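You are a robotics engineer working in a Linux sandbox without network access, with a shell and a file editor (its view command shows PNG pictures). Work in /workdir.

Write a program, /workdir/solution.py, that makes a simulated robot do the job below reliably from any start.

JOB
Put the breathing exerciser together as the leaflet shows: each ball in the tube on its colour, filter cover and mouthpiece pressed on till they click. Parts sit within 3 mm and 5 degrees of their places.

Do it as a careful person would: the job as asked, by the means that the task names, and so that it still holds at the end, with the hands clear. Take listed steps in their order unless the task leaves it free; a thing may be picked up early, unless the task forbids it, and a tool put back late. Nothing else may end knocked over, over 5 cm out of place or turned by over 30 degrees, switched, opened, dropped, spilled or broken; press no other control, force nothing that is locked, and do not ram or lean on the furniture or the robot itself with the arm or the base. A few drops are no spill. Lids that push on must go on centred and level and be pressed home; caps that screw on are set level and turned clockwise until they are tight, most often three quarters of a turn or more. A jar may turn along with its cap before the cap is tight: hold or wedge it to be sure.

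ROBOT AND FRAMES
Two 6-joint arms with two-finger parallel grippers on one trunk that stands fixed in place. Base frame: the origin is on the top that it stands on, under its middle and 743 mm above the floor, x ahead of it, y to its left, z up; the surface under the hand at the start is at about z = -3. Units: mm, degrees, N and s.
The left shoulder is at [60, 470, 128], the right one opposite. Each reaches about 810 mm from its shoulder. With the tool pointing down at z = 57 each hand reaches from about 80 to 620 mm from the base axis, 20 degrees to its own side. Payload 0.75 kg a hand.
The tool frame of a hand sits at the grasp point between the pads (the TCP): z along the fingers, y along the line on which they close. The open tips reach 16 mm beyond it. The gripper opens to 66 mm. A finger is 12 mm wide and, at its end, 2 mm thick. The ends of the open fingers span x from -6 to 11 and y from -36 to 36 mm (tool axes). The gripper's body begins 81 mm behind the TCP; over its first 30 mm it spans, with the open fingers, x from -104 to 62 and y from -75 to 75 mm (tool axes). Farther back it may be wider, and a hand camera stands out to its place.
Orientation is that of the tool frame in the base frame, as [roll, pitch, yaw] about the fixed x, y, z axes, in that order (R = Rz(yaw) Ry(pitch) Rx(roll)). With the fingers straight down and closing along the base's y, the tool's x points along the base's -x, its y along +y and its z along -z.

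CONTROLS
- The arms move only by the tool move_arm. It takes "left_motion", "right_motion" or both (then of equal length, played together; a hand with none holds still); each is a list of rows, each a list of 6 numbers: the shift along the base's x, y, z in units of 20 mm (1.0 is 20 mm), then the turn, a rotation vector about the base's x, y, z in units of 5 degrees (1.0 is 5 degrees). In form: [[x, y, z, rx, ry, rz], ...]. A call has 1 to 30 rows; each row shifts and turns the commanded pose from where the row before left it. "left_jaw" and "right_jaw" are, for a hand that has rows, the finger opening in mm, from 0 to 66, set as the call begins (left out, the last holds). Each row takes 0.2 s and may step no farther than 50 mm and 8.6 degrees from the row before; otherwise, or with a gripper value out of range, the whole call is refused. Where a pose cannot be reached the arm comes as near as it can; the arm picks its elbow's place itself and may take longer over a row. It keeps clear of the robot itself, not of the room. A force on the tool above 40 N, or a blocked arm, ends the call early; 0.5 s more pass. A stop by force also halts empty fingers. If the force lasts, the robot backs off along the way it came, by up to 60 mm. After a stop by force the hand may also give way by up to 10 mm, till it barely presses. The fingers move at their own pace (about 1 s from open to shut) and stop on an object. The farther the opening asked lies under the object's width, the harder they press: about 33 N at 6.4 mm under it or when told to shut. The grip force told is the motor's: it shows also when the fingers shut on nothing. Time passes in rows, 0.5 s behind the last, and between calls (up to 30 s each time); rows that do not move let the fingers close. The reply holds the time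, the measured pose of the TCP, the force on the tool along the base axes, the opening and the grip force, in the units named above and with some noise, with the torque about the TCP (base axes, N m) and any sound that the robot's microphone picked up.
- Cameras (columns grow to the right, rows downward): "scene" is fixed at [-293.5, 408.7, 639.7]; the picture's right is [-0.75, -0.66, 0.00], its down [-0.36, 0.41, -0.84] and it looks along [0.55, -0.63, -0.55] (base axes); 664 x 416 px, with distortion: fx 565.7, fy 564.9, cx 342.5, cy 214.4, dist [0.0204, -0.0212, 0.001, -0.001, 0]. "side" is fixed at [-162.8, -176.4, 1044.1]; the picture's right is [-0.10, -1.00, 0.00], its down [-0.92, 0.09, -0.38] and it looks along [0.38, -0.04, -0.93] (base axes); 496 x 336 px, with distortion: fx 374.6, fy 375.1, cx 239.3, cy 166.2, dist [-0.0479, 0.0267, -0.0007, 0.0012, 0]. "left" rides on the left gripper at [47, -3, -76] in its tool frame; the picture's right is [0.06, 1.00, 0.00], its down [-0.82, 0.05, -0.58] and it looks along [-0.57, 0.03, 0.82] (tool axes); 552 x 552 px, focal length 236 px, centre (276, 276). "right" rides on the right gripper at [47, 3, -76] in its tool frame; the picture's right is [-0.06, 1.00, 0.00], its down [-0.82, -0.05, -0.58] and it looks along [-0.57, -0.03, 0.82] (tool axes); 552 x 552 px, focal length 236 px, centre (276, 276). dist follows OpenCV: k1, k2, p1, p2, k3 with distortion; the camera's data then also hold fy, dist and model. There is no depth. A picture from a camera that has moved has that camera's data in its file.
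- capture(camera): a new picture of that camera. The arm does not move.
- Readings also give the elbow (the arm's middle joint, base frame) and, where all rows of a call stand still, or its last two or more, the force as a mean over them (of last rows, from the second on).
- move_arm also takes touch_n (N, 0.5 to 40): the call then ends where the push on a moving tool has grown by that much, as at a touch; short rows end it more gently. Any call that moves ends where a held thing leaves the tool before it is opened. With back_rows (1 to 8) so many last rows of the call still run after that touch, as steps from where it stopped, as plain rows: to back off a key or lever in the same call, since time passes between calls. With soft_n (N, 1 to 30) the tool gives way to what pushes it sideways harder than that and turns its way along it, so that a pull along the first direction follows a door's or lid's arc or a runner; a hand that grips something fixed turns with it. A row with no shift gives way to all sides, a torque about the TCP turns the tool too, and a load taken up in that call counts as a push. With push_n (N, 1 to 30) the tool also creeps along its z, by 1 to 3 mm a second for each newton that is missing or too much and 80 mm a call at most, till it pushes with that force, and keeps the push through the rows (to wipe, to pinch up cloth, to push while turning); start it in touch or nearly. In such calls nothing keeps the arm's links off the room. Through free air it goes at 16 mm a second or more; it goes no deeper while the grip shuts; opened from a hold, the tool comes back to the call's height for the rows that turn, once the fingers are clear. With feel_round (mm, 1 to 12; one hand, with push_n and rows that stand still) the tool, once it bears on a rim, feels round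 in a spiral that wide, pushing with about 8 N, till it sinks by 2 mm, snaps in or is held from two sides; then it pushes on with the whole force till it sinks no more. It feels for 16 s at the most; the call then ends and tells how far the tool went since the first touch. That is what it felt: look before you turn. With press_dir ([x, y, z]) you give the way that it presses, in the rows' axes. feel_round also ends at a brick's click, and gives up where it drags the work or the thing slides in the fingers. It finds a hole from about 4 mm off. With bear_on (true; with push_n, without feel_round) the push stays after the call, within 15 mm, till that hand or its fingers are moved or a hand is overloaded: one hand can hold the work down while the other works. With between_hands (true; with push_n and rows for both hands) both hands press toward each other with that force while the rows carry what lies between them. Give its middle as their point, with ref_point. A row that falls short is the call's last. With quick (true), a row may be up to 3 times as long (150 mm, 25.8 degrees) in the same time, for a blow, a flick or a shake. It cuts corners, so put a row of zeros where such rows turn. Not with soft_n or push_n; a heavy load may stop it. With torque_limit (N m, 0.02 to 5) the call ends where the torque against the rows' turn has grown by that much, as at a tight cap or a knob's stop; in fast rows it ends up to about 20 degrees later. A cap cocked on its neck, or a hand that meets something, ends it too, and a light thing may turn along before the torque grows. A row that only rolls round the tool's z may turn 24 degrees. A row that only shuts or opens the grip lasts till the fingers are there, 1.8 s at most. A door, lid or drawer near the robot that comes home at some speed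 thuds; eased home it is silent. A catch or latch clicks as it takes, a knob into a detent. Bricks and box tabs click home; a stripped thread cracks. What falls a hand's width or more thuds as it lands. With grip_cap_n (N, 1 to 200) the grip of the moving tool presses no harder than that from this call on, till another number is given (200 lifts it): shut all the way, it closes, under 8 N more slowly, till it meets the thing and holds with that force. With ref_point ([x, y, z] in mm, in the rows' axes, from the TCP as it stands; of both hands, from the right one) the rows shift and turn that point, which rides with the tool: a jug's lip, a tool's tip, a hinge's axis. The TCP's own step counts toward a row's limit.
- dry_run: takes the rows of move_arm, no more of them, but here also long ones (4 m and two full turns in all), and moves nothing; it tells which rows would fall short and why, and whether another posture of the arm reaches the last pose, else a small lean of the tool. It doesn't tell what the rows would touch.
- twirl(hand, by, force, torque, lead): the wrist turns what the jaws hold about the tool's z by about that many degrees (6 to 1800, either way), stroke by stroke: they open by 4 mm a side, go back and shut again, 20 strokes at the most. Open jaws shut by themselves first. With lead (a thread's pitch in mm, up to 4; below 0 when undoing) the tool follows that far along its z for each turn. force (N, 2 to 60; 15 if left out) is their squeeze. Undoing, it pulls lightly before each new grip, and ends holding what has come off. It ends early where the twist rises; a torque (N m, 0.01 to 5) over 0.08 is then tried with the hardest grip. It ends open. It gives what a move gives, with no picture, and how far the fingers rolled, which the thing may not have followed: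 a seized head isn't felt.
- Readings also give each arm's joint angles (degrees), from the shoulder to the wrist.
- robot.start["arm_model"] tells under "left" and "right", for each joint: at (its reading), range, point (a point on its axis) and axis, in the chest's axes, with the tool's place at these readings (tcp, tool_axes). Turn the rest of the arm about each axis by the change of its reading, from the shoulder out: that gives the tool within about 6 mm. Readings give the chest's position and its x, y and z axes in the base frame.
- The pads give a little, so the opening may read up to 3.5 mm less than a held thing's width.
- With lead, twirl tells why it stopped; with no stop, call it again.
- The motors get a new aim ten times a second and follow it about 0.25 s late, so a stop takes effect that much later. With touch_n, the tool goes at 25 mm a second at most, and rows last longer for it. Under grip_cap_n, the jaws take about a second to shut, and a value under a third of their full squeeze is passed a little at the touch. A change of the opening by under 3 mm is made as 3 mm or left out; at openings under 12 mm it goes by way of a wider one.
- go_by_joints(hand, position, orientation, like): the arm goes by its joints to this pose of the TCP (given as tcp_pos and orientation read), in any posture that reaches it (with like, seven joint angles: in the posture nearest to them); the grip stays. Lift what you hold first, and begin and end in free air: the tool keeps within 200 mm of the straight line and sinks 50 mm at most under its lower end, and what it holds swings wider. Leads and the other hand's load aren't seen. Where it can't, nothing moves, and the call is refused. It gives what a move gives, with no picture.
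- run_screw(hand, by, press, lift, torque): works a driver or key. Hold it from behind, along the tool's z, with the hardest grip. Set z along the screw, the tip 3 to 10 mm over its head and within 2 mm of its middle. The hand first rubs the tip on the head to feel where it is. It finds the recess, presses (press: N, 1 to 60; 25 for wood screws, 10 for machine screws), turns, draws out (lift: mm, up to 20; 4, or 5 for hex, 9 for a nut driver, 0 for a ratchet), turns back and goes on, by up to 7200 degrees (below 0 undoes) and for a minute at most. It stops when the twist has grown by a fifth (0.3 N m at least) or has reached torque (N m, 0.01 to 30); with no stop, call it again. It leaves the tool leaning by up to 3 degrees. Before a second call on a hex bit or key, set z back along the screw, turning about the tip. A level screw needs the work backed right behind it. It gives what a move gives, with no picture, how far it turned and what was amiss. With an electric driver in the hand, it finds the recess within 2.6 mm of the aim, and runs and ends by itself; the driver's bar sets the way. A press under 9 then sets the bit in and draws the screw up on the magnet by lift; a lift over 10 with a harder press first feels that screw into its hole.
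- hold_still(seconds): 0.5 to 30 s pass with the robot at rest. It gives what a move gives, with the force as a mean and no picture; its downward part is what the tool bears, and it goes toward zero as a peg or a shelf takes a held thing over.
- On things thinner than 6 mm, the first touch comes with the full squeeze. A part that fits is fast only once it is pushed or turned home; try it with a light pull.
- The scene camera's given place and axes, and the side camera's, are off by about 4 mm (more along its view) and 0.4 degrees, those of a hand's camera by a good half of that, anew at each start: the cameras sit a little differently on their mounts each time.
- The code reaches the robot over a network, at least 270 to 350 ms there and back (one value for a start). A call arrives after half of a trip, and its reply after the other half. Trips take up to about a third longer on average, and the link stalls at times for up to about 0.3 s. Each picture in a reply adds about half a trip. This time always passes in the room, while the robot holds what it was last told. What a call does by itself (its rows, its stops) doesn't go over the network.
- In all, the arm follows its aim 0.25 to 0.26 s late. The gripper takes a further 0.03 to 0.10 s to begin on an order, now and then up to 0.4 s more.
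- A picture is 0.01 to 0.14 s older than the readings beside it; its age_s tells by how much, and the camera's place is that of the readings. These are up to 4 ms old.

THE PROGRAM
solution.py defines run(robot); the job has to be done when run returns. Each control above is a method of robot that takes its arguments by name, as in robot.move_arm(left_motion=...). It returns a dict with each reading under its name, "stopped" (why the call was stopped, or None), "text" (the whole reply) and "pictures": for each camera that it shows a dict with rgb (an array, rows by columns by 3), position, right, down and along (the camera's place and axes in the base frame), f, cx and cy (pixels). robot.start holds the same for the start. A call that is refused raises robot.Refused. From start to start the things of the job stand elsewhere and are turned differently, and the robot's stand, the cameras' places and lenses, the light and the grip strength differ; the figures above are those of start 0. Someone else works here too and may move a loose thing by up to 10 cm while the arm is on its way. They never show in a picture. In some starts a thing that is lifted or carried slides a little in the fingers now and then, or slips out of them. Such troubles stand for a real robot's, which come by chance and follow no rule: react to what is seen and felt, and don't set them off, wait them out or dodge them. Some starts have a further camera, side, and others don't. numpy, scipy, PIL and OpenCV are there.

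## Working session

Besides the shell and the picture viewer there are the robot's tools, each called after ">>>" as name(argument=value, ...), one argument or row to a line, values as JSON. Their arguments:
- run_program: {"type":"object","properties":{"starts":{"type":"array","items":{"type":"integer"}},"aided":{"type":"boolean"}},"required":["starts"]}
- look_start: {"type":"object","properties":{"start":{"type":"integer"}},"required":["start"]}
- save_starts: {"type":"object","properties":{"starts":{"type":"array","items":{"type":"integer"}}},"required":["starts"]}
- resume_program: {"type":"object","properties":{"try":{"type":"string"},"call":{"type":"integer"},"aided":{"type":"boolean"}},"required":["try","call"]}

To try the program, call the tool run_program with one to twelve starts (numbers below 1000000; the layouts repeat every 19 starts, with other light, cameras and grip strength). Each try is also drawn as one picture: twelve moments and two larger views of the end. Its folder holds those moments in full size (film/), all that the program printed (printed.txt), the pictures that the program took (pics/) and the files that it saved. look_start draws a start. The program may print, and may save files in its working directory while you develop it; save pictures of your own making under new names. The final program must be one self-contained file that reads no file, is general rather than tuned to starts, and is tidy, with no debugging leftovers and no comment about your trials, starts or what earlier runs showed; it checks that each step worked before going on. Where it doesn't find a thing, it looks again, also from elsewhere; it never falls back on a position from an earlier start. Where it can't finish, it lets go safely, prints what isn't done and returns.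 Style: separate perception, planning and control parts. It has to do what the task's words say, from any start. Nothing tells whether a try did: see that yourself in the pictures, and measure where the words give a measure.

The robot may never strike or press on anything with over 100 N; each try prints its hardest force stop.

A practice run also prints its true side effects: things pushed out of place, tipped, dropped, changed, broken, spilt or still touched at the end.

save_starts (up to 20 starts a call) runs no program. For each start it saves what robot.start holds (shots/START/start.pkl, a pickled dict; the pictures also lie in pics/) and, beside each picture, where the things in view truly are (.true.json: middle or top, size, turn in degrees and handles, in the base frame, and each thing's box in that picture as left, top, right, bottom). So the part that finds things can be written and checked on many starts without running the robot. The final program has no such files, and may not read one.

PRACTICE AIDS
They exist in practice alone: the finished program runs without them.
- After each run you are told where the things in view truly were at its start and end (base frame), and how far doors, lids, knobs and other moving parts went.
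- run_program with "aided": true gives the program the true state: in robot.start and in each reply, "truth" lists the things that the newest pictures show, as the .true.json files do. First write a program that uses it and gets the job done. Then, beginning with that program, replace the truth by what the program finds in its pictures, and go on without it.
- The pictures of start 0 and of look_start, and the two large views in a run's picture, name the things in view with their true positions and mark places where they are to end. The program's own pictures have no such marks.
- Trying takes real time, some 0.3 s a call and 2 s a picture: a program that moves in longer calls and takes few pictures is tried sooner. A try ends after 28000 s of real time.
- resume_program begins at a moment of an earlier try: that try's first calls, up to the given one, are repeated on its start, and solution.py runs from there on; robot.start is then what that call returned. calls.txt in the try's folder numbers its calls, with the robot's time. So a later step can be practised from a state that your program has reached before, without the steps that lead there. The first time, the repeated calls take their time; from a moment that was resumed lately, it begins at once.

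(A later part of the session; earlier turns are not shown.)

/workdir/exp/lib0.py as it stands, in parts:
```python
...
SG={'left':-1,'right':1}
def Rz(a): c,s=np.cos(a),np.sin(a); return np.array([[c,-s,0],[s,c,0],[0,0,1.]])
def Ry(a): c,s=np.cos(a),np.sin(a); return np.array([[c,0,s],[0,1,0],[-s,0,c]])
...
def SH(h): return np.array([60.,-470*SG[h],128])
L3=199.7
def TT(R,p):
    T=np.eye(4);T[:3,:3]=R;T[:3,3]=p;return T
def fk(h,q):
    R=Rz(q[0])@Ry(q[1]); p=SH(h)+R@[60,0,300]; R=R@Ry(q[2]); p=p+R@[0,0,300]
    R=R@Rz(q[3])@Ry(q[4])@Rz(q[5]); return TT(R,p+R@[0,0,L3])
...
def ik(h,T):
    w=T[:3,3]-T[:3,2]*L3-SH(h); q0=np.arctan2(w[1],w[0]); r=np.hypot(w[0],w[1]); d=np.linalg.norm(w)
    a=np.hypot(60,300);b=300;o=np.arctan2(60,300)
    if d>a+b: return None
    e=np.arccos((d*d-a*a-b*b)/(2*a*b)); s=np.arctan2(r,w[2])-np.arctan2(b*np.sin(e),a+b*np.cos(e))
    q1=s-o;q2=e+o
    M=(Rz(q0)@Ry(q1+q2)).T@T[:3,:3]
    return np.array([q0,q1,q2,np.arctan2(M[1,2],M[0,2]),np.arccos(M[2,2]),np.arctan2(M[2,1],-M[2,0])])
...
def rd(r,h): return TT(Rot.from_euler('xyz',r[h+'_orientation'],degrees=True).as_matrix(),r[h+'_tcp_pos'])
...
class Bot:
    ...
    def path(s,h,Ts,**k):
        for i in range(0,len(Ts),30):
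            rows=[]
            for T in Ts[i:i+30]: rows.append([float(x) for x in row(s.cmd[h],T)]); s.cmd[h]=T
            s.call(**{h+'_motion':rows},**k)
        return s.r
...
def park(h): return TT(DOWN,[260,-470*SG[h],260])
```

View /workdir/tmp/a.png

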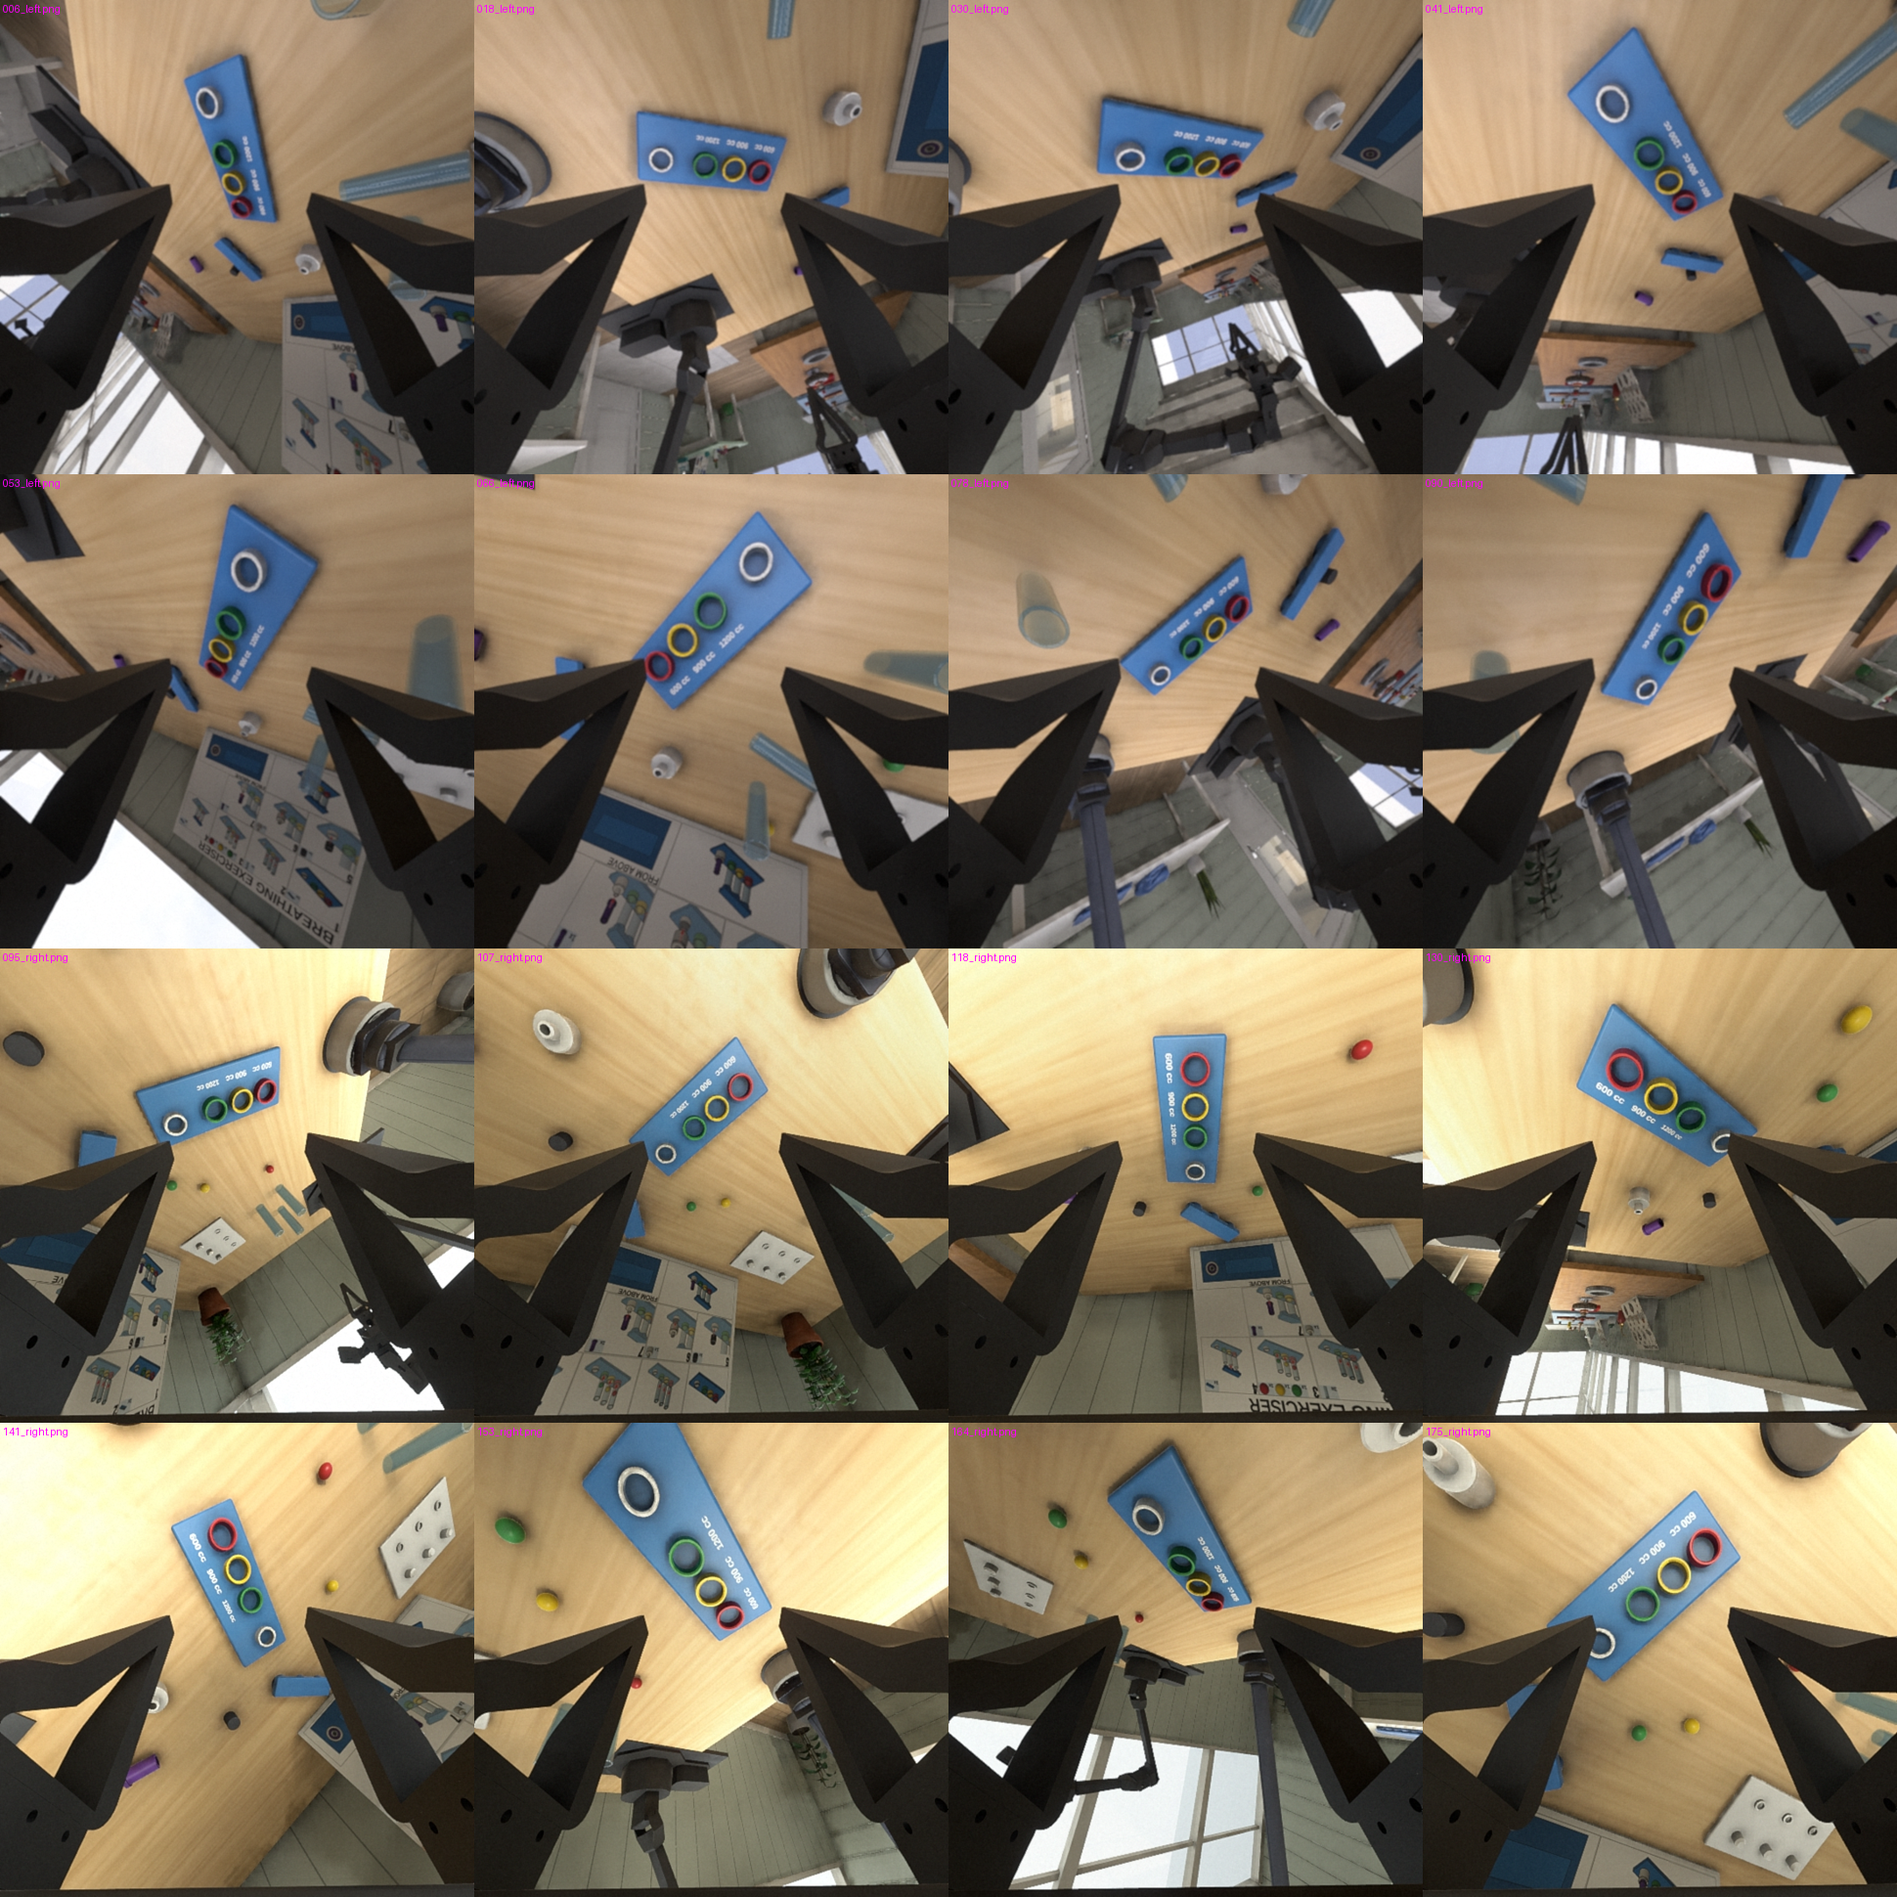

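```bash
cd /workdir; cat > exp/ba0.py <<'EOF'
import sys,os; sys.path.insert(0,'/workdir/exp')
from lib0 import *
import scipy.sparse as sp
def camT(p):
    R=np.array([p['right'],p['down'],p['along']]).T;u,s,v=np.linalg.svd(R);return TT(u@v,p['position'])
def load(run): 
    L=pickle.load(open(f'/workdir/runs/{run}/log.pkl','rb'))
    return L,[e for e in L if e['kind']=='pic' and e['cam'] in SG]
def feats(P):
    masks={}
    for h in SG:
        st=np.array([e['pic']['rgb'].max(2) for e in P if e['cam']==h])
        if not len(st): continue
        m=(np.percentile(st,85,axis=0)<75).astype(np.uint8); masks[h]=(1-cv2.dilate(m,np.ones((13,13))))*255
    sift=cv2.SIFT_create(2500,contrastThreshold=0.012,enable_precise_upscale=True)
    out=[]
    for e in P:
        g=cv2.cvtColor(e['pic']['rgb'],cv2.COLOR_RGB2GRAY)
        k,d=sift.detectAndCompute(g,masks[e['cam']]);d=np.sqrt(d/d.sum(1,keepdims=True))
        out.append((np.array([x.pt for x in k])+0.5,d,np.array([x.size for x in k])))
    return out
def tracks(P,F):
    T=[camT(e['pic']) for e in P];par={}
    def find(a):
        while par.setdefault(a,a)!=a: par[a]=par[par[a]];a=par[a]
        return a
    K=np.array([[236.5,0,276],[0,236.5,276],[0,0,1]])
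    for i in range(len(P)):
        for j in range(i):
            S=F[i][1]@F[j][1].T;a=S.argmax(1);b=S.argmax(0);n=np.arange(len(a));s1=S[n,a].copy();S[n,a]=0;s2=S.max(1)
            g=(b[a]==n)&((1-s1)<0.62*(1-s2));n=n[g];a=a[g]
            if len(n)<20: continue
            E,m=cv2.findEssentialMat(F[i][0][n],F[j][0][a],K,cv2.USAC_FAST,0.99,1.0)
            if m is None or m.sum()<18: continue
            for x,y in zip(n[m[:,0]>0],a[m[:,0]>0]): par[find((i,x))]=find((j,y))
    G={}
    for k in list(par): G.setdefault(find(k),[]).append(k)
    out=[]
    for g in G.values():
        c=[i for i,_ in g];g=[x for x in g if c.count(x[0])==1]
        if len(g)>=3: out.append(g)
    return out
def skew(v):
    S=np.zeros(v.shape[:-1]+(3,3));S[...,0,1]=-v[...,2];S[...,0,2]=v[...,1];S[...,1,0]=v[...,2];S[...,1,2]=-v[...,0];S[...,2,0]=-v[...,1];S[...,2,1]=v[...,0];return S
def ba(P,F,tr):
    T0=np.array([camT(e['pic']) for e in P]);T=T0.copy();n=len(P);m=len(tr)
    ci=np.array([i for g in tr for i,_ in g]);pi=np.array([k for k,g in enumerate(tr) for _ in g]);uv=np.array([F[i][0][x] for g in tr for i,x in g]);sz=np.array([F[i][2][x] for g in tr for i,x in g])
    hand=np.array([e['cam']=='right' for e in P]).astype(int)[ci]
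    intr=np.array([[236.5,276,276,0.]]*2)
    d=np.einsum('nij,nj->ni',T[ci,:3,:3],np.c_[(uv-276)/236.5,np.ones(len(uv))]);d/=np.linalg.norm(d,axis=1)[:,None]
    t=np.where(d[:,2]<-0.3,T[ci,2,3]/-np.minimum(d[:,2],-0.3),1000);Xs=T[ci,:3,3]+d*t[:,None]
    X=np.zeros((m,3));np.add.at(X,pi,Xs);X/=np.bincount(pi)[:,None]
    for it in range(45):
        sc=max(0.5,30*0.8**it)
        R=T[ci,:3,:3];v=X[pi]-T[ci,:3,3];c=np.einsum('nji,nj->ni',R,v);z=np.maximum(c[:,2],20);xy=c[:,:2]/z[:,None];r2=(xy**2).sum(1)[:,None]
        f=intr[hand,0][:,None];r=xy*f*(1+intr[hand,3][:,None]*r2)+intr[hand,1:3]-uv
        e=np.linalg.norm(r,axis=1);s=np.maximum(1,sz/4);w=1/(1+(e/s/sc)**2)/s*(c[:,2]>20)/0.4
        D=np.zeros((len(r),2,3));D[:,0,0]=D[:,1,1]=1;D[:,:,2]=-xy;D*=(f[:,0]/z*w)[:,None,None]
        JX=D@R.transpose(0,2,1);JC=np.concatenate([-JX,JX@skew(v)],2)
        JI=np.stack([xy,xy*0+[1,0],xy*0+[0,1],xy*f*r2],2)*w[:,None,None]
        N=len(r);rows=np.arange(2*N).reshape(N,2,1)
        def mk(J,cols,nc): return sp.csr_matrix((J.ravel(),(np.broadcast_to(rows,J.shape).ravel(),np.broadcast_to(cols[:,None,:],J.shape).ravel())),(2*N,nc))
        A=mk(np.concatenate([JC,JI],2),np.c_[ci[:,None]*6+np.arange(6),6*n+hand[:,None]*4+np.arange(4)],6*n+8);B=mk(JX,pi[:,None]*3+np.arange(3),3*m);rr=(r*w[:,None]).ravel()
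        V=np.zeros((m,3,3));np.add.at(V,pi,JX.transpose(0,2,1)@JX);V+=np.eye(3)*(1/(0.1*np.linalg.norm(X-[300,0,250],axis=1))**2)[:,None,None]
        Vi=sp.bsr_matrix((np.linalg.inv(V),np.arange(m),np.arange(m+1))).tocsr()
        W=A.T@B;H=(A.T@A-W@Vi@W.T).toarray();g=A.T@rr-W@(Vi@(B.T@rr))
        pr=np.r_[np.tile([1/8]*3+[1/0.07]*3,n),np.tile([1,1,1,100.],2)*(1 if it>25 else 1e3)]**2
        dv=np.r_[np.c_[T[:,:3,3]-T0[:,:3,3],Rot.from_matrix(T[:,:3,:3]@T0[:,:3,:3].transpose(0,2,1)).as_rotvec()].ravel(),(intr-[236.5,276,276,0]).ravel()]
        dx=-np.linalg.solve(H+np.diag(pr),g+pr*dv);dX=-(Vi@(B.T@rr+W.T@dx)).reshape(m,3)
        X+=dX;intr+=dx[6*n:].reshape(2,4);dc=dx[:6*n].reshape(n,6);T[:,:3,3]+=dc[:,:3];T[:,:3,:3]=Rot.from_rotvec(dc[:,3:]).as_matrix()@T[:,:3,:3]
    print('obs',len(e),'median',np.median(e),'inl',(e<1).mean(),intr.round(3).tolist(),'min per cam',np.sort(np.bincount(ci,e<1,n))[:6])
    return T,X,intr,np.bincount(ci,e<1,n)
if __name__=='__main__':
    for run in sys.argv[1:]:
        t=time.time();L,P=load(run);F=feats(P);tr=tracks(P,F);print(run,len(tr),time.time()-t)
        pickle.dump(ba(P,F,tr),open(f'/workdir/runs/{run}/ba.pkl','wb'))
EOF
export OMP_NUM_THREADS=1 OPENBLAS_NUM_THREADS=1; (python3 exp/ba0.py 003_start1 003_start2 003_start8 & python3 exp/ba0.py 003_start10 003_start11 003_start13; wait)
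```

```text
003_start1 2593 69.6222493648529
obs 15305 median 0.3884217758580182 inl 0.6772950016334531 [[236.753, 275.854, 276.184, -0.0], [236.698, 276.024, 276.05, -0.0]] min per cam [47. 47. 55. 55. 55. 57.]
003_start2 2265 53.38586783409119
obs 13973 median 0.4172942428320875 inl 0.6592714520861662 [[236.766, 276.063, 276.035, 0.0], [236.484, 275.959, 275.976, -0.0]] min per cam [12. 29. 32. 34. 36. 42.]
003_start8 2128 64.80498123168945
obs 12508 median 0.40570410962709447 inl 0.6748480972177806 [[236.731, 276.155, 275.932, -0.0], [236.486, 275.998, 275.941, 0.0]] min per cam [24. 25. 27. 28. 31. 34.]
003_start10 2472 55.643239974975586
obs 14454 median 0.42647236521679754 inl 0.6573958765739588 [[236.562, 275.975, 275.926, 0.0], [236.28, 275.977, 275.855, -0.0]] min per cam [39. 40. 42. 44. 55. 56.]
003_start11 3122 91.16318035125732
obs 19297 median 0.49220286117662515 inl 0.6285951184121884 [[236.466, 276.164, 276.119, -0.0], [236.804, 276.205, 276.202, 0.0]] min per cam [30. 45. 48. 61. 63. 64.]
003_start13 2331 52.4696900844574
obs 13861 median 0.5502422758732683 inl 0.60832551763942 [[237.079, 276.041, 276.204, 0.001], [235.938, 276.058, 275.603, 0.001]] min per cam [33. 36. 41. 45. 46. 47.]
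```

```bash
cd /workdir; cat > exp/fit0.py <<'EOF'
from ba0 import *
from scipy.optimize import least_squares
np.set_printoptions(suppress=True,linewidth=200,precision=2)
def frames(h,q):
    R0=Rz(q[0]);R1=R0@Ry(q[1]);e=SH(h)+R1@[60,0,300];R2=R1@Ry(q[2]);w=e+R2@[0,0,300];R3=R2@Rz(q[3]);R4=R3@Ry(q[4]);R5=R4@Rz(q[5])
    return [SH(h),SH(h),e,e,w,w],[R0[:,2],R0[:,1],R0[:,1],R2[:,2],R3[:,1],R4[:,2]],R5
def grav(h,q):
    o,a,R=frames(h,q)
    cm=[(o[1],0),((o[1]+2*o[2])/3,0.79),(o[2]+a[3]*106,0.32),(o[2]+a[3]*251,0.41),(o[4]+a[5]*47,0.115),(o[4]+R@[-12,0,110],0.5)]
    return np.array([sum(np.cross(c-o[i],[0,0,-9.81*m])@a[i] for c,m in cm[i:]) for i in range(6)])/1000
def data(run):
    L,P=load(run);T,X,intr,cnt=pickle.load(open(f'/workdir/runs/{run}/ba.pkl','rb'));D=[];last={}
    for e,t,c in zip(P,T,cnt):
        h=e['cam'];U=rd(e['r'],h);q=ik(h,U);dq=q-last.get(h,ik(h,park(h)));last[h]=q
        D.append(dict(h=h,q=q,T=t,C=camT(e['pic']),M=np.linalg.inv(U)@camT(e['pic']),g=grav(h,q),dq=dq,n=c,qc=ik(h,e['cmd'][h])))
    for h in SG:
        M=np.median([d['M'] for d in D if d['h']==h],axis=0);u,s,v=np.linalg.svd(M[:3,:3]);M[:3,:3]=u@v
        for d in D:
            if d['h']==h: d['M']=M;d['q']=ik(h,d['C']@np.linalg.inv(M))
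    return D
def ex(x): return TT(Rot.from_rotvec(np.radians(x[3:6])).as_matrix(),x[:3])
def lg(A,B): return np.r_[A[:3,3]-B[:3,3],np.degrees(Rot.from_matrix(A[:3,:3]@B[:3,:3].T).as_rotvec())]
if __name__=='__main__':
  for run in sys.argv[1:]:
    D=data(run)
    def res(x,full=False):
        G=ex(x[:6]);out=[];qq=[]
        for d in D:
            y=x[7:].reshape(2,-1)[int(d['h']=='right')]
            q=d['q']+np.radians(y[:6]+y[6:12]*d['g']+y[12:18]*np.tanh(d['g']/0.03)+y[18:24]*np.sign(d['dq']))
            T=d['T'].copy();T[:3,3]=(T[:3,3]-[300,0,200])*(1+x[6]/100)+[300,0,200]
            out.append(lg(G@T,fk(d['h'],q)@d['M']@ex(y[24:30])))
            if full: qq.append(np.degrees(ik(d['h'],G@T@np.linalg.inv(d['M']@ex(y[24:30])))-d['q']))
        out=np.array(out)
        if full: return out,np.array(qq)
        return np.r_[(out/np.array([.6,.6,.6,.1,.1,.1])).ravel(),x[7:]/np.tile([2]*6+[2]*6+[2]*6+[2]*6+[2]*3+[.25]*3,2)]
    s=least_squares(res,np.zeros(67),loss='soft_l1',f_scale=2,max_nfev=15);x=s.x
    r,qq=res(x,True);print(run,x[:7]);print(x[7:].reshape(-1,6));print('rms',r.std(0),'mad',np.median(np.abs(r),0)*1.48)
    if len(sys.argv)==2:
        print(D[0]['M'].round(4).tolist(),D[-1]['M'].round(4).tolist())
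        for d,a,b in zip(D,r,qq): print(d['h'][0],int(d['n']),np.degrees(d['q']).round(0),d['g'][1:],b,a)
EOF
cd exp; python3 fit0.py 003_start1
```

```text
003_start1 [-8.92 12.21 13.54  0.15  2.26 -1.27  2.25]
[[ 1.64 -0.29  0.75 -2.46  3.54  1.44]
 [ 0.   -0.01 -0.37 -0.4  -0.24  0.47]
 [-0.   -0.29  0.75 -0.05 -0.    0.  ]
 [ 0.03 -0.01 -0.03 -0.01 -0.02  0.  ]
 [-0.25 -4.15  2.93  0.07 -0.03  0.01]
 [-0.92 -0.48  2.09  4.58 -0.01  2.52]
 [ 0.   -0.03 -1.34  0.13  0.37  0.01]
 [ 0.   -0.48  2.09 -0.02  0.02  0.04]
 [ 0.03 -0.01 -0.06  0.01 -0.04 -0.01]
 [-1.14  2.44  2.91  0.    0.06  0.13]]
rms [0.75 0.66 0.83 0.07 0.09 0.07] mad [0.77 0.68 0.84 0.06 0.09 0.08]
[[0.0607, -0.8164, -0.5743, 46.3288], [0.9982, 0.0497, 0.0348, -2.3481], [0.0002, -0.5754, 0.8179, -75.7311], [0.0, 0.0, 0.0, 1.0]] [[-0.0587, -0.8169, -0.5738, 47.5929], [0.9983, -0.0481, -0.0337, 2.8117], [-0.0, -0.5748, 0.8183, -74.6006], [0.0, 0.0, 0.0, 1.0]]
l 170 [-43.  18.  76. -34.  85.  22.] [ 5.95  3.23  0.34  0.05 -0.03] [ 1.64 -0.59  0.18 -2.65  3.52  1.3 ] [ 0.45 -0.32  0.24 -0.02 -0.01  0.15]
l 161 [-55.  21.  76. -23.  73.  31.] [ 6.28  3.29  0.24  0.14 -0.01] [ 1.75 -0.72  0.42 -2.63  3.51  1.49] [ 0.56  0.97 -0.4   0.06  0.05  0.1 ]
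l 140 [-57.   4. 104. -26.  49.  21.] [ 4.82  3.29  0.19  0.24 -0.02] [ 1.89 -0.63  0.02 -2.7   3.86  1.58] [ 1.4   0.6   1.29 -0.05  0.11  0.02]
l 153 [-65. -10. 118.  -9.  37.  20.] [3.49 3.38 0.07 0.38 0.  ] [ 1.9  -0.59 -0.09 -3.    3.82  1.95] [ 1.12 -0.09  1.43 -0.09  0.16 -0.08]
l 216 [-70. -10. 117.   2.  37.  29.] [3.56 3.38 0.02 0.38 0.02] [ 1.78 -0.61  0.03 -2.92  3.68  1.89] [ 0.52 -0.3   1.06 -0.05  0.16 -0.1 ]
l 192 [-72.  -7. 118.   7.  33.  20.] [ 3.77  3.35 -0.01  0.39  0.02] [ 1.84 -0.73  0.04 -3.12  3.78  2.14] [ 0.48  0.28  1.24 -0.02  0.25 -0.11]
l 139 [-72.  10.  89.   5.  59.  46.] [5.41 3.36 0.   0.25 0.02] [ 1.7  -0.84  0.52 -2.51  3.38  1.6 ] [-0.1   0.89  0.09 -0.02 -0.01 -0.1 ]
l 193 [-73.  19.  60.   6.  90.  41.] [ 6.11  3.25 -0.02  0.15  0.01] [ 1.47 -0.78  0.86 -2.35  3.07  1.34] [-0.97 -0.24 -1.77  0.01 -0.07 -0.06]
l 257 [-73.  33.  39.   5. 103.  27.] [ 7.01  3.1  -0.03  0.1   0.01] [ 1.51 -1.16  1.55 -2.31  2.77  1.4 ] [-0.86  0.4  -1.6  -0.02 -0.11 -0.08]
l 238 [-69.  38.  33.  -0. 107.  21.] [7.3  3.05 0.02 0.09 0.  ] [ 1.52 -1.22  1.68 -2.34  2.68  1.47] [-1.03  0.05 -1.51 -0.03 -0.15 -0.09]
l 180 [-72.  41.  39.   3.  97.  37.] [7.62 3.18 0.   0.07 0.  ] [ 1.57 -1.12  1.18 -2.33  3.13  1.45] [-0.45  1.05 -0.36  0.08 -0.12 -0.03]
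l 210 [-73.  22.  68.   3.  79.  -4.] [ 6.39  3.32 -0.03  0.17  0.  ] [ 1.59 -0.73  0.48 -2.42  3.4   1.43] [-0.4   0.37 -0.52  0.02  0.03 -0.01]
l 156 [-71.   5.  85.  -1.  72. -13.] [ 4.96  3.4  -0.01  0.24 -0.  ] [ 1.68 -0.49  0.2  -2.53  3.44  1.55] [ 0.15 -0.51 -0.81  0.04  0.07 -0.1 ]
l 173 [-67.  -4. 102.  -7.  56. -27.] [ 4.14  3.44  0.03  0.31 -0.02] [ 1.68 -0.43 -0.03 -2.62  3.59  1.49] [ 0.23 -0.82  0.16  0.01  0.1  -0.05]
l 249 [-63.   7.  84. -13.  70. -36.] [ 5.15  3.38  0.09  0.23 -0.02] [ 1.64 -0.52  0.07 -2.53  3.61  1.4 ] [ 0.04 -0.53  0.2   0.05  0.03 -0.04]
l 193 [-65.  14.  76. -10.  75. -36.] [ 5.75  3.35  0.06  0.2  -0.02] [ 1.63 -0.6   0.18 -2.52  3.59  1.39] [ 0.14 -0.07  0.11  0.08  0.02  0.02]
l 153 [-57.  27.  61. -22.  84. -66.] [ 6.74  3.25  0.17  0.1  -0.02] [ 1.64 -0.76  0.42 -2.51  3.49  1.39] [-0.32  0.22  0.13  0.05 -0.04  0.01]
l 149 [-59.  35.  43. -19.  96. -78.] [ 7.24  3.15  0.14  0.07 -0.01] [ 1.67 -0.92  0.8  -2.52  3.28  1.57] [ 0.14  0.77 -0.13 -0.03 -0.07  0.02]
l 160 [-64.  42.  28. -11. 106. -60.] [ 7.54  3.03  0.06  0.07 -0.01] [ 1.64 -1.33  1.61 -2.43  2.87  1.69] [-0.11  0.99 -0.13 -0.08 -0.1  -0.04]
l 137 [-64.  40.  31. -11. 107. -45.] [ 7.41  3.04  0.07  0.07 -0.01] [ 1.62 -1.27  1.62 -2.41  2.81  1.68] [-0.67  0.69 -0.82 -0.03 -0.09 -0.08]
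l 183 [-61.  29.  46. -15.  99. -48.] [ 6.78  3.14  0.11  0.1  -0.01] [ 1.58 -0.72  0.57 -2.49  3.31  1.45] [-0.61 -0.34 -0.77 -0.   -0.04 -0.03]
l 84 [-60.  38.  46. -18.  93. -27.] [ 7.48  3.21  0.15  0.07 -0.02] [ 1.64 -0.91  0.65 -2.48  3.44  1.43] [-0.56  0.61  0.09  0.09 -0.04  0.02]
l 115 [-60.  39.  44. -17.  95. -15.] [ 7.52  3.2   0.16  0.07 -0.02] [ 1.63 -0.93  0.71 -2.48  3.39  1.46] [-0.52  0.63  0.34  0.05 -0.09 -0.01]
l 334 [-50.  -8. 117. -42.  47. -19.] [ 3.6   3.3   0.24  0.18 -0.04] [ 1.91 -0.54 -0.1  -2.65  3.84  1.35] [ 1.46 -0.06  1.66 -0.11  0.11  0.09]
l 277 [-76.  34.  48.   6.  90. -91.] [ 7.2   3.2  -0.12  0.07 -0.01] [ 1.53 -0.96  1.01 -2.28  3.13  1.38] [-0.78  0.67 -0.97  0.03 -0.08 -0.05]
l 77 [ -51.   30.   58.  -29.   85. -115.] [6.91 3.19 0.24 0.04 0.01] [ 1.71 -0.88  0.6  -2.59  3.41  1.45] [-0.14  0.76  0.35 -0.02 -0.03  0.1 ]
l 119 [ -75.   18.   64.    3.   80. -131.] [ 6.05  3.27 -0.08  0.14 -0.02] [ 1.59 -0.78  0.68 -2.41  3.2   1.47] [-0.38  0.34 -1.08 -0.03 -0.01 -0.07]
l 95 [ -47.   36.   44.  -32.   95. -163.] [7.24 3.09 0.29 0.   0.03] [ 1.69 -0.81  0.89 -2.69  3.25  1.69] [-0.18  0.21 -1.26 -0.05  0.08 -0.04]
l 70 [ -45.   30.   65.  -37.   82. -148.] [ 6.85  3.13  0.33 -0.03  0.03] [ 1.73 -0.64  0.29 -2.68  3.63  1.4 ] [0.4  0.36 0.04 0.02 0.09 0.06]
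l 55 [ -60.    3.  101.  -19.   45. -161.] [4.68 3.31 0.13 0.23 0.01] [ 1.74 -0.61  0.11 -2.69  3.67  1.49] [ 0.71  0.19  0.57 -0.03  0.11  0.06]
l 79 [-69.  48.  16.   2. 112.  77.] [7.79 2.84 0.04 0.04 0.  ] [ 1.57 -2.13  3.32 -2.34  1.98  1.58] [-0.3   0.52 -0.01 -0.06 -0.2  -0.09]
l 90 [-69.  40.  38.   2.  98. 110.] [7.48 3.11 0.04 0.03 0.  ] [ 1.61 -1.25  1.43 -2.4   2.94  1.53] [-0.34  1.15 -0.11 -0.04 -0.13 -0.06]
l 77 [-55.  31.  61. -21.  82. 133.] [7.   3.17 0.26 0.02 0.02] [ 1.67 -0.76  0.36 -2.56  3.61  1.34] [-0.18  0.52  0.54  0.07 -0.    0.08]
l 47 [-45.  43.  40. -35.  99. 143.] [ 7.64  3.05  0.36 -0.04  0.03] [ 1.75 -0.9   0.39 -2.51  3.73  1.33] [ 0.25  1.39  1.98  0.12 -0.11  0.08]
l 120 [-55.  -5. 106. -19.  50. 106.] [3.98 3.37 0.21 0.25 0.03] [ 1.79 -0.48  0.19 -2.93  3.42  1.74] [ 0.91 -0.2  -0.57 -0.16  0.12  0.02]
l 83 [-46.  -5. 112. -37.  51.  91.] [3.92 3.28 0.31 0.15 0.02] [ 1.86 -0.48 -0.07 -2.67  3.79  1.46] [ 1.32 -0.04  0.74 -0.02  0.11  0.01]
r 155 [ 39.   7.  85.  24.  92. -30.] [ 4.92  3.16 -0.27  0.01  0.02] [-1.   -0.88 -0.35  4.62  0.1   2.63] [ 1.49  0.4   0.04  0.03  0.03 -0.15]
r 225 [ 40.  20.  75.  27.  97. -12.] [ 5.97  3.09 -0.28 -0.06  0.03] [-1.01 -1.06 -0.08  4.61  0.05  2.6 ] [ 0.89 -0.41  0.17 -0.04  0.1  -0.1 ]
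r 118 [ 64.  20.  60.   1. 105.  -8.] [ 6.05  3.11 -0.02  0.    0.  ] [-0.87 -1.07 -0.02  4.6  -0.05  2.5 ] [ 0.09  0.45 -0.37 -0.01  0.03  0.03]
r 143 [ 48.  34.  41.  18. 119. -13.] [ 6.94  2.95 -0.18 -0.08  0.02] [-0.99 -1.84  1.63  4.6  -0.95  2.2 ] [-0.77 -0.8  -1.37  0.26  0.01 -0.03]
r 170 [59. 24. 65.  8. 98. 16.] [ 6.41  3.13 -0.06 -0.02  0.01] [-0.77 -1.42  0.49  4.47 -0.34  2.61] [-1.17 -0.51 -0.93 -0.05 -0.1  -0.04]
r 268 [ 62.  14.  66.   5. 101.  23.] [ 5.57  3.15 -0.03  0.04  0.  ] [-0.92 -1.04 -0.09  4.62 -0.05  2.47] [ 0.4   0.24 -0.67 -0.04  0.06  0.01]
r 273 [68. 13. 77. -1. 89. 40.] [ 5.54  3.2   0.05  0.05 -0.  ] [-0.83 -1.22  0.08  4.52 -0.12  2.51] [-0.43 -0.26 -0.73  0.01 -0.05  0.05]
r 284 [66.  9. 80.  1. 89. 43.] [5.18 3.22 0.03 0.07 0.  ] [-0.81 -1.09 -0.09  4.51 -0.07  2.54] [-0.67  0.44 -0.88 -0.03 -0.07  0.1 ]
r 253 [67. 18. 74. -1. 90. 46.] [ 5.88  3.17  0.05  0.02 -0.  ] [-0.88 -1.24  0.11  4.54 -0.11  2.45] [-0.11 -0.36 -0.14  0.01 -0.03  0.05]
r 133 [60. 14. 69.  8. 96. 74.] [ 5.57  3.15 -0.03  0.02  0.  ] [-0.97 -0.89 -0.43  4.63  0.23  2.54] [ 0.58  0.68  0.48 -0.05  0.06  0.02]
r 195 [ 75.  28.  49.  -7. 109.  87.] [ 6.61  3.01  0.13 -0.06 -0.01] [-0.81 -1.51  0.88  4.55 -0.64  2.54] [-0.67 -0.42 -0.88  0.15 -0.08  0.05]
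r 115 [ 75.  18.  67.  -8.  96. 104.] [ 5.85  3.12  0.13 -0.01  0.  ] [-0.84 -0.95 -0.33  4.53  0.14  2.52] [-0.04  0.78 -0.19 -0.07 -0.03  0.02]
r 134 [ 64.  28.  64.   1.  95. 116.] [ 6.6   3.05  0.04 -0.1  -0.01] [-0.93 -1.15 -0.02  4.66  0.08  2.45] [-0.26  0.28  0.6   0.06  0.07  0.08]
r 128 [ 64.  30.  58.   2. 100. 118.] [ 6.73  3.05  0.03 -0.1  -0.01] [-0.8  -1.43  0.55  4.5  -0.33  2.55] [-0.84 -0.53 -0.12 -0.01 -0.1   0.  ]
r 166 [ 73.  41.  37.  -9. 114. 130.] [ 7.38  2.92  0.12 -0.16 -0.  ] [-0.83 -1.95  1.67  4.65 -0.9   2.66] [-1.01 -1.16 -0.18  0.14 -0.01 -0.02]
r 161 [ 77.  47.  30. -16. 119. 137.] [ 7.63  2.86  0.17 -0.18  0.  ] [-0.81 -2.65  3.04  4.82 -1.52  2.99] [-1.31 -1.98  0.17  0.22  0.01 -0.06]
r 109 [ 56.  34.  55.  11. 101. 162.] [ 7.01  2.98 -0.09 -0.17 -0.01] [-0.97 -1.29  0.37  4.61 -0.15  2.53] [-0.06 -0.51 -0.36 -0.05  0.04 -0.08]
r 127 [ 55.  42.  39.  14. 112. 144.] [ 7.42  2.93 -0.09 -0.18 -0.02] [-0.9  -1.71  1.31  4.55 -0.7   2.49] [-0.96 -0.61 -0.59 -0.   -0.02 -0.11]
r 165 [ 66.  24.  68.  -1.  91. 141.] [ 6.33  3.07  0.05 -0.08 -0.  ] [-0.89 -1.26  0.08  4.52 -0.01  2.46] [-0.11 -0.46  0.43 -0.   -0.04  0.06]
r 55 [ 67.   4.  92.  -2.  72. 158.] [4.7  3.21 0.04 0.07 0.01] [-0.97 -1.1  -0.3   4.59  0.22  2.32] [ 0.44 -0.22  0.56 -0.03 -0.02  0.11]
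r 113 [ 60. -14. 112.  10.  59.  89.] [ 3.07  3.36 -0.03  0.23  0.02] [-1.12 -0.96 -0.61  4.65  0.38  2.35] [ 0.88 -0.1   0.64 -0.06 -0.    0.07]
r 67 [32. 23. 74. 38. 99. 59.] [ 6.16  3.01 -0.32 -0.12  0.01] [-0.92 -0.91 -0.33  4.59  0.03  2.84] [ 1.07  0.97  0.55 -0.06  0.03 -0.07]
r 202 [ 56. -14. 112.  12.  63.  21.] [ 3.11  3.36 -0.08  0.24  0.02] [-1.22 -0.97 -0.85  4.74  0.8   2.35] [ 1.31 -0.61  2.08 -0.1   0.21  0.01]
r 122 [ 50.  25.  66.  15.  99. -45.] [ 6.42  3.09 -0.2  -0.06  0.02] [-0.94 -1.3   0.31  4.59 -0.14  2.52] [-0.45 -0.46 -0.18 -0.04  0.05  0.02]
r 88 [ 65.  20.  76.  -2.  87. -68.] [ 6.02  3.13 -0.03 -0.01  0.  ] [-0.88 -1.4   0.15  4.54  0.03  2.45] [-0.36 -1.    0.8  -0.   -0.04  0.09]
r 97 [ 58.  24.  68.   6.  94. -76.] [ 6.34  3.1  -0.12 -0.05  0.01] [-0.97 -1.32  0.42  4.63 -0.23  2.4 ] [-0.29 -0.66 -0.72 -0.02  0.07  0.09]
r 55 [  78.   44.   37.  -20.  116. -105.] [ 7.54  2.92  0.13 -0.17  0.02] [-0.82 -2.01  1.88  4.68 -0.87  2.82] [-1.   -1.66 -0.62 -0.02  0.    0.03]
r 86 [ 66.  37.  32.  -6. 121. -78.] [ 7.04  2.85 -0.   -0.09  0.01] [-0.85 -1.64  1.17  4.65 -0.57  2.7 ] [-1.19 -0.31  0.15  0.14 -0.04 -0.04]
r 84 [  59.   20.   66.    3.   95. -110.] [ 6.    3.11 -0.08 -0.03  0.  ] [-0.96 -1.15  0.07  4.65 -0.04  2.42] [-0.06 -0.05 -0.63 -0.03  0.08  0.09]
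r 57 [  52.   35.   54.   14.  104. -128.] [ 7.04  2.98 -0.18 -0.16  0.  ] [-1.03 -1.52  0.82  4.62 -0.4   2.34] [-0.2  -1.2  -0.24  0.07  0.04  0.02]
r 47 [  31.    2.  105.   35.   73. -120.] [ 4.35  3.01 -0.35 -0.06 -0.01] [-1.08 -1.02 -0.29  4.52  0.25  2.72] [ 1.11 -0.3   1.41 -0.01  0.04 -0.13]
r 96 [  55.  -13.  115.   10.   54. -132.] [ 3.16  3.29 -0.13  0.2  -0.02] [-1.2  -1.09 -0.38  4.84  0.31  2.19] [ 1.11 -0.87  0.57  0.09  0.11 -0.06]
r 85 [ 46.  -8. 113.  22.  61. -67.] [ 3.52  3.23 -0.23  0.15 -0.  ] [-1.15 -1.12 -0.38  4.59  0.4   2.47] [ 0.81 -0.56  1.6   0.01  0.03 -0.  ]
r 98 [ 54. -20. 123.  12.  51. -57.] [ 2.54  3.35 -0.14  0.27 -0.01] [-1.17 -0.95 -0.68  4.74  0.55  2.31] [ 1.07 -0.25  1.19 -0.02  0.14 -0.05]
r 101 [ 65.   2.  90.  -2.  80. -47.] [ 4.6   3.27 -0.02  0.12 -0.01] [-0.97 -1.07 -0.11  4.68 -0.06  2.33] [ 0.45  0.08 -0.61  0.02  0.08  0.08]
r 67 [ 56.  46.  35.  14. 119.  22.] [ 7.72  2.96 -0.11 -0.15  0.01] [-0.75 -1.49  0.7   4.5  -0.25  2.74] [-1.84  0.3   0.31 -0.21 -0.06 -0.05]
```

```bash
cd /workdir; cat > exp/fit1.py <<'EOF'
from fit0 import *
def fk2(h,q,l):
    R=Rz(q[0])@Ry(q[1]); p=SH(h)+l[:3]+R@[60+l[3],0,300+l[4]]; R=R@Ry(q[2]); p=p+R@[0,0,300+l[5]]
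    R=R@Rz(q[3])@Ry(q[4])@Rz(q[5]); return TT(R,p+R@[0,0,L3])
def gn(res,x,n=6,nr=0):
    for i in range(n):
        r=res(x);J=np.array([(res(x+1e-4*e)-r)/1e-4 for e in np.eye(len(x))]).T
        w=np.ones(len(r))
        if i>1: w[:nr]=1/np.sqrt(1+(r[:nr]/2)**2)
        x=x-np.linalg.lstsq(J*w[:,None],r*w,rcond=None)[0]
    return x
mode=sys.argv[1]
for run in sys.argv[2:]:
    D=data(run)
    pri=np.tile([5]*6+[1 if 'c' in mode else 1e-4]*6+([1e-4]*3+[1]*3 if 'b' in mode else [1e-4]*6)+[1 if 'd' in mode else 1e-4]*6+[30]*3+[5]*3+[5 if 's' in mode else 1e-4]*3+[5 if 'l' in mode else 1e-4]*3,2)
    def res(x,full=False):
        G=ex(x[:6]);out=[]
        for d in D:
            y=x[7:].reshape(2,-1)[int(d['h']=='right')]
            q=d['q']+np.radians(y[:6]+y[6:12]*d['g']+y[12:18]*np.tanh(d['g']/0.03)+y[18:24]*np.sign(d['dq']))
            T=d['T'].copy();T[:3,3]=(T[:3,3]-[300,0,200])*(1+x[6]/100)+[300,0,200]
            out.append(lg(G@T,fk2(d['h'],q,y[30:])@d['M']@ex(y[24:30])))
        out=np.array(out)
        if full: return out
        return np.r_[(out/np.array([.4,.4,.4,.05,.05,.05])).ravel(),x[7:]/pri]
    x=gn(res,np.zeros(79),6,len(D)*6)
    r=res(x,True);print(run,x[:7]);print(np.c_[x[7:43].reshape(-1,6),x[43:].reshape(-1,6)]);print('rms',r.std(0),'mad',np.median(np.abs(r),0)*1.48)
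    for k,h in enumerate(SG):
        d=[d for d in D if d['h']==h][0];y=x[7:].reshape(2,-1)[k]
        print(h,'mount shift in tool axes',d['M'][:3,:3]@y[24:27], d['M'][:3,3])
EOF
cd exp; python3 fit1.py cbd 003_start1 003_start2 003_start8 & python3 fit1.py csl 003_start1 003_start2 003_start8 > /tmp/o; wait; cat /tmp/o
```

```text
003_start1 [-9.59 11.02 13.11  0.1   2.29 -1.25  2.19]
[[ 1.55 -0.53  0.88 -2.47  3.46  0.69 -0.9  -1.16  5.1   4.57 -0.11  1.28]
 [-0.   -0.01 -0.19 -0.6  -0.28  0.12 -0.   -0.03 -1.52  0.09  0.87  0.03]
 [-0.   -0.    0.   -0.04  0.01  0.    0.   -0.    0.   -0.03 -0.01  0.04]
 [ 0.03 -0.01 -0.02 -0.   -0.01 -0.    0.03 -0.01 -0.04 -0.01 -0.03 -0.  ]
 [ 0.29 -4.32  3.32  0.08 -0.41  0.54 -0.18  2.2   3.09 -0.01 -0.65  1.12]
 [-0.    0.   -0.   -0.   -0.   -0.    0.   -0.    0.   -0.   -0.   -0.  ]]
rms [0.85 0.72 0.92 0.08 0.07 0.06] mad [0.74 0.7  0.76 0.05 0.08 0.07]
left mount shift in tool axes [1.64 0.19 5.2 ] [ 46.33  -2.35 -75.73]
right mount shift in tool axes [-3.56 -0.39  1.27] [ 47.59   2.81 -74.6 ]
003_start2 [ 5.52  4.39  4.79 -0.28 -0.51 -0.12  1.  ]
[[ 1.71 -0.83  0.34 -3.99 -0.65 -1.04  1.51 -0.37 -0.82 -3.49 -3.01  2.28]
 [ 0.    0.02 -0.26 -0.23  0.54  0.2   0.    0.    0.26 -0.53 -1.07 -0.03]
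 [ 0.   -0.    0.   -0.01  0.14  0.   -0.   -0.   -0.    0.02  0.04 -0.07]
 [ 0.    0.   -0.01  0.   -0.   -0.02  0.01 -0.01  0.02  0.    0.02 -0.02]
 [-0.03  0.06  0.    0.02  0.46 -0.95  1.65 -0.92 -5.27 -0.14 -1.24  1.88]
 [-0.    0.    0.   -0.   -0.   -0.    0.   -0.   -0.   -0.   -0.   -0.  ]]
rms [1.16 0.68 0.85 0.1  0.12 0.07] mad [0.41 0.46 0.39 0.05 0.06 0.07]
left mount shift in tool axes [-0.05 -0.02 -0.03] [ 46.33  -2.26 -75.82]
right mount shift in tool axes [ 3.68  1.87 -3.79] [ 47.62   2.72 -74.59]
003_start8 [  0.67 -11.82  -3.57  -0.61  -0.53   0.91  -1.34]
[[-1.78  0.29 -0.91  3.96 -1.63 -1.71 -0.7   0.93 -1.51  0.73  1.68 -0.34]
 [-0.    0.01  0.21  0.54  0.01  0.02  0.   -0.05  0.2  -0.19 -0.34  0.01]
 [ 0.    0.   -0.   -0.03  0.04 -0.04  0.    0.   -0.    0.01 -0.    0.04]
 [ 0.    0.    0.    0.01  0.02 -0.   -0.01  0.02  0.   -0.    0.01 -0.  ]
 [-1.19 -1.18  2.25  0.04  1.01 -1.35  1.03 -0.07 -1.26  0.21  0.27 -0.26]
 [-0.   -0.   -0.    0.    0.    0.    0.    0.    0.    0.    0.    0.  ]]
rms [0.6  0.59 0.64 0.09 0.11 0.04] mad [0.54 0.52 0.44 0.05 0.09 0.03]
left mount shift in tool axes [-0.4  -1.16  2.52] [ 46.32  -2.35 -75.75]
right mount shift in tool axes [ 0.72  1.07 -0.99] [ 47.62   2.77 -74.61]
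003_start1 [-11.29  13.56  11.11  -0.12   2.4   -1.08   3.42]
[[ 1.46 -0.48 -0.31 -2.61  3.26  0.56 -0.46 -0.4   0.2   4.6  -0.47  1.38]
 [ 0.    0.03  0.06 -1.04  0.2   0.5   0.    0.05 -0.16  0.36  0.57 -0.47]
 [ 0.   -0.   -0.   -0.   -0.    0.   -0.   -0.    0.   -0.   -0.   -0.  ]
 [ 0.    0.   -0.   -0.   -0.    0.    0.    0.   -0.    0.    0.    0.  ]
 [ 0.03 -0.76 -3.52  0.08 -0.36  0.43  0.18  3.64 -0.21 -0.04 -0.68  1.2 ]
 [ 0.02  0.52 -4.47 -0.97 -4.7  -2.51 -0.02 -0.52  4.47 -0.79 -3.39 -0.73]]
rms [0.31 0.37 0.5  0.06 0.06 0.05] mad [0.32 0.33 0.4  0.04 0.06 0.03]
left mount shift in tool axes [ 2.64 -0.13 -2.44] [ 46.33  -2.35 -75.73]
right mount shift in tool axes [-2.86  0.01 -2.26] [ 47.59   2.81 -74.6 ]
003_start2 [ 3.02  5.67  3.47 -0.04 -0.41 -0.18  0.54]
[[ 1.58 -0.37 -0.62 -3.97 -0.62 -1.06  1.59 -0.54 -0.09 -3.29 -2.99  2.36]
 [ 0.    0.02 -0.01  0.    0.56 -0.17 -0.    0.01  0.01 -0.77 -0.4  -0.88]
 [-0.   -0.   -0.   -0.    0.   -0.    0.   -0.   -0.    0.    0.   -0.  ]
 [-0.    0.   -0.   -0.    0.   -0.    0.   -0.    0.   -0.   -0.   -0.  ]
 [-0.06  0.35 -0.12  0.01  0.48 -0.96  1.85  0.38 -6.77 -0.13 -1.28  1.93]
 [ 0.06 -1.63  3.43 -0.47 -2.61 -2.54 -0.06  1.63 -3.43 -0.62 -2.69 -0.68]]
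rms [1.12 0.7  0.79 0.1  0.12 0.07] mad [0.4  0.3  0.36 0.05 0.07 0.04]
left mount shift in tool axes [-0.22 -0.05 -0.3 ] [ 46.33  -2.26 -75.82]
right mount shift in tool axes [ 3.47  2.06 -5.76] [ 47.62   2.72 -74.59]
003_start8 [ -0.34 -11.25  -3.16  -0.64  -0.56   0.94  -2.08]
[[-1.7   0.05 -0.37  3.97 -1.6  -1.69 -0.75  0.72 -0.88  0.69  1.75 -0.38]
 [ 0.    0.02  0.09  0.41  0.14 -0.59 -0.   -0.05  0.05 -0.07 -0.43  0.86]
 [ 0.    0.   -0.   -0.    0.   -0.   -0.    0.   -0.   -0.   -0.    0.  ]
 [ 0.    0.   -0.    0.    0.   -0.   -0.    0.   -0.    0.    0.   -0.  ]
 [-1.2  -0.39  1.6   0.05  1.   -1.33  1.03 -0.18 -0.28  0.21  0.28 -0.3 ]
 [ 0.15 -3.37 -0.19 -0.3  -1.89 -2.04 -0.15  3.37  0.19  0.27 -0.19 -1.22]]
rms [0.57 0.56 0.62 0.09 0.11 0.04] mad [0.56 0.41 0.39 0.05 0.12 0.04]
left mount shift in tool axes [-0.67 -1.16  1.53] [ 46.32  -2.35 -75.75]
right mount shift in tool axes [ 0.24  1.04 -0.13] [ 47.62   2.77 -74.61]
```

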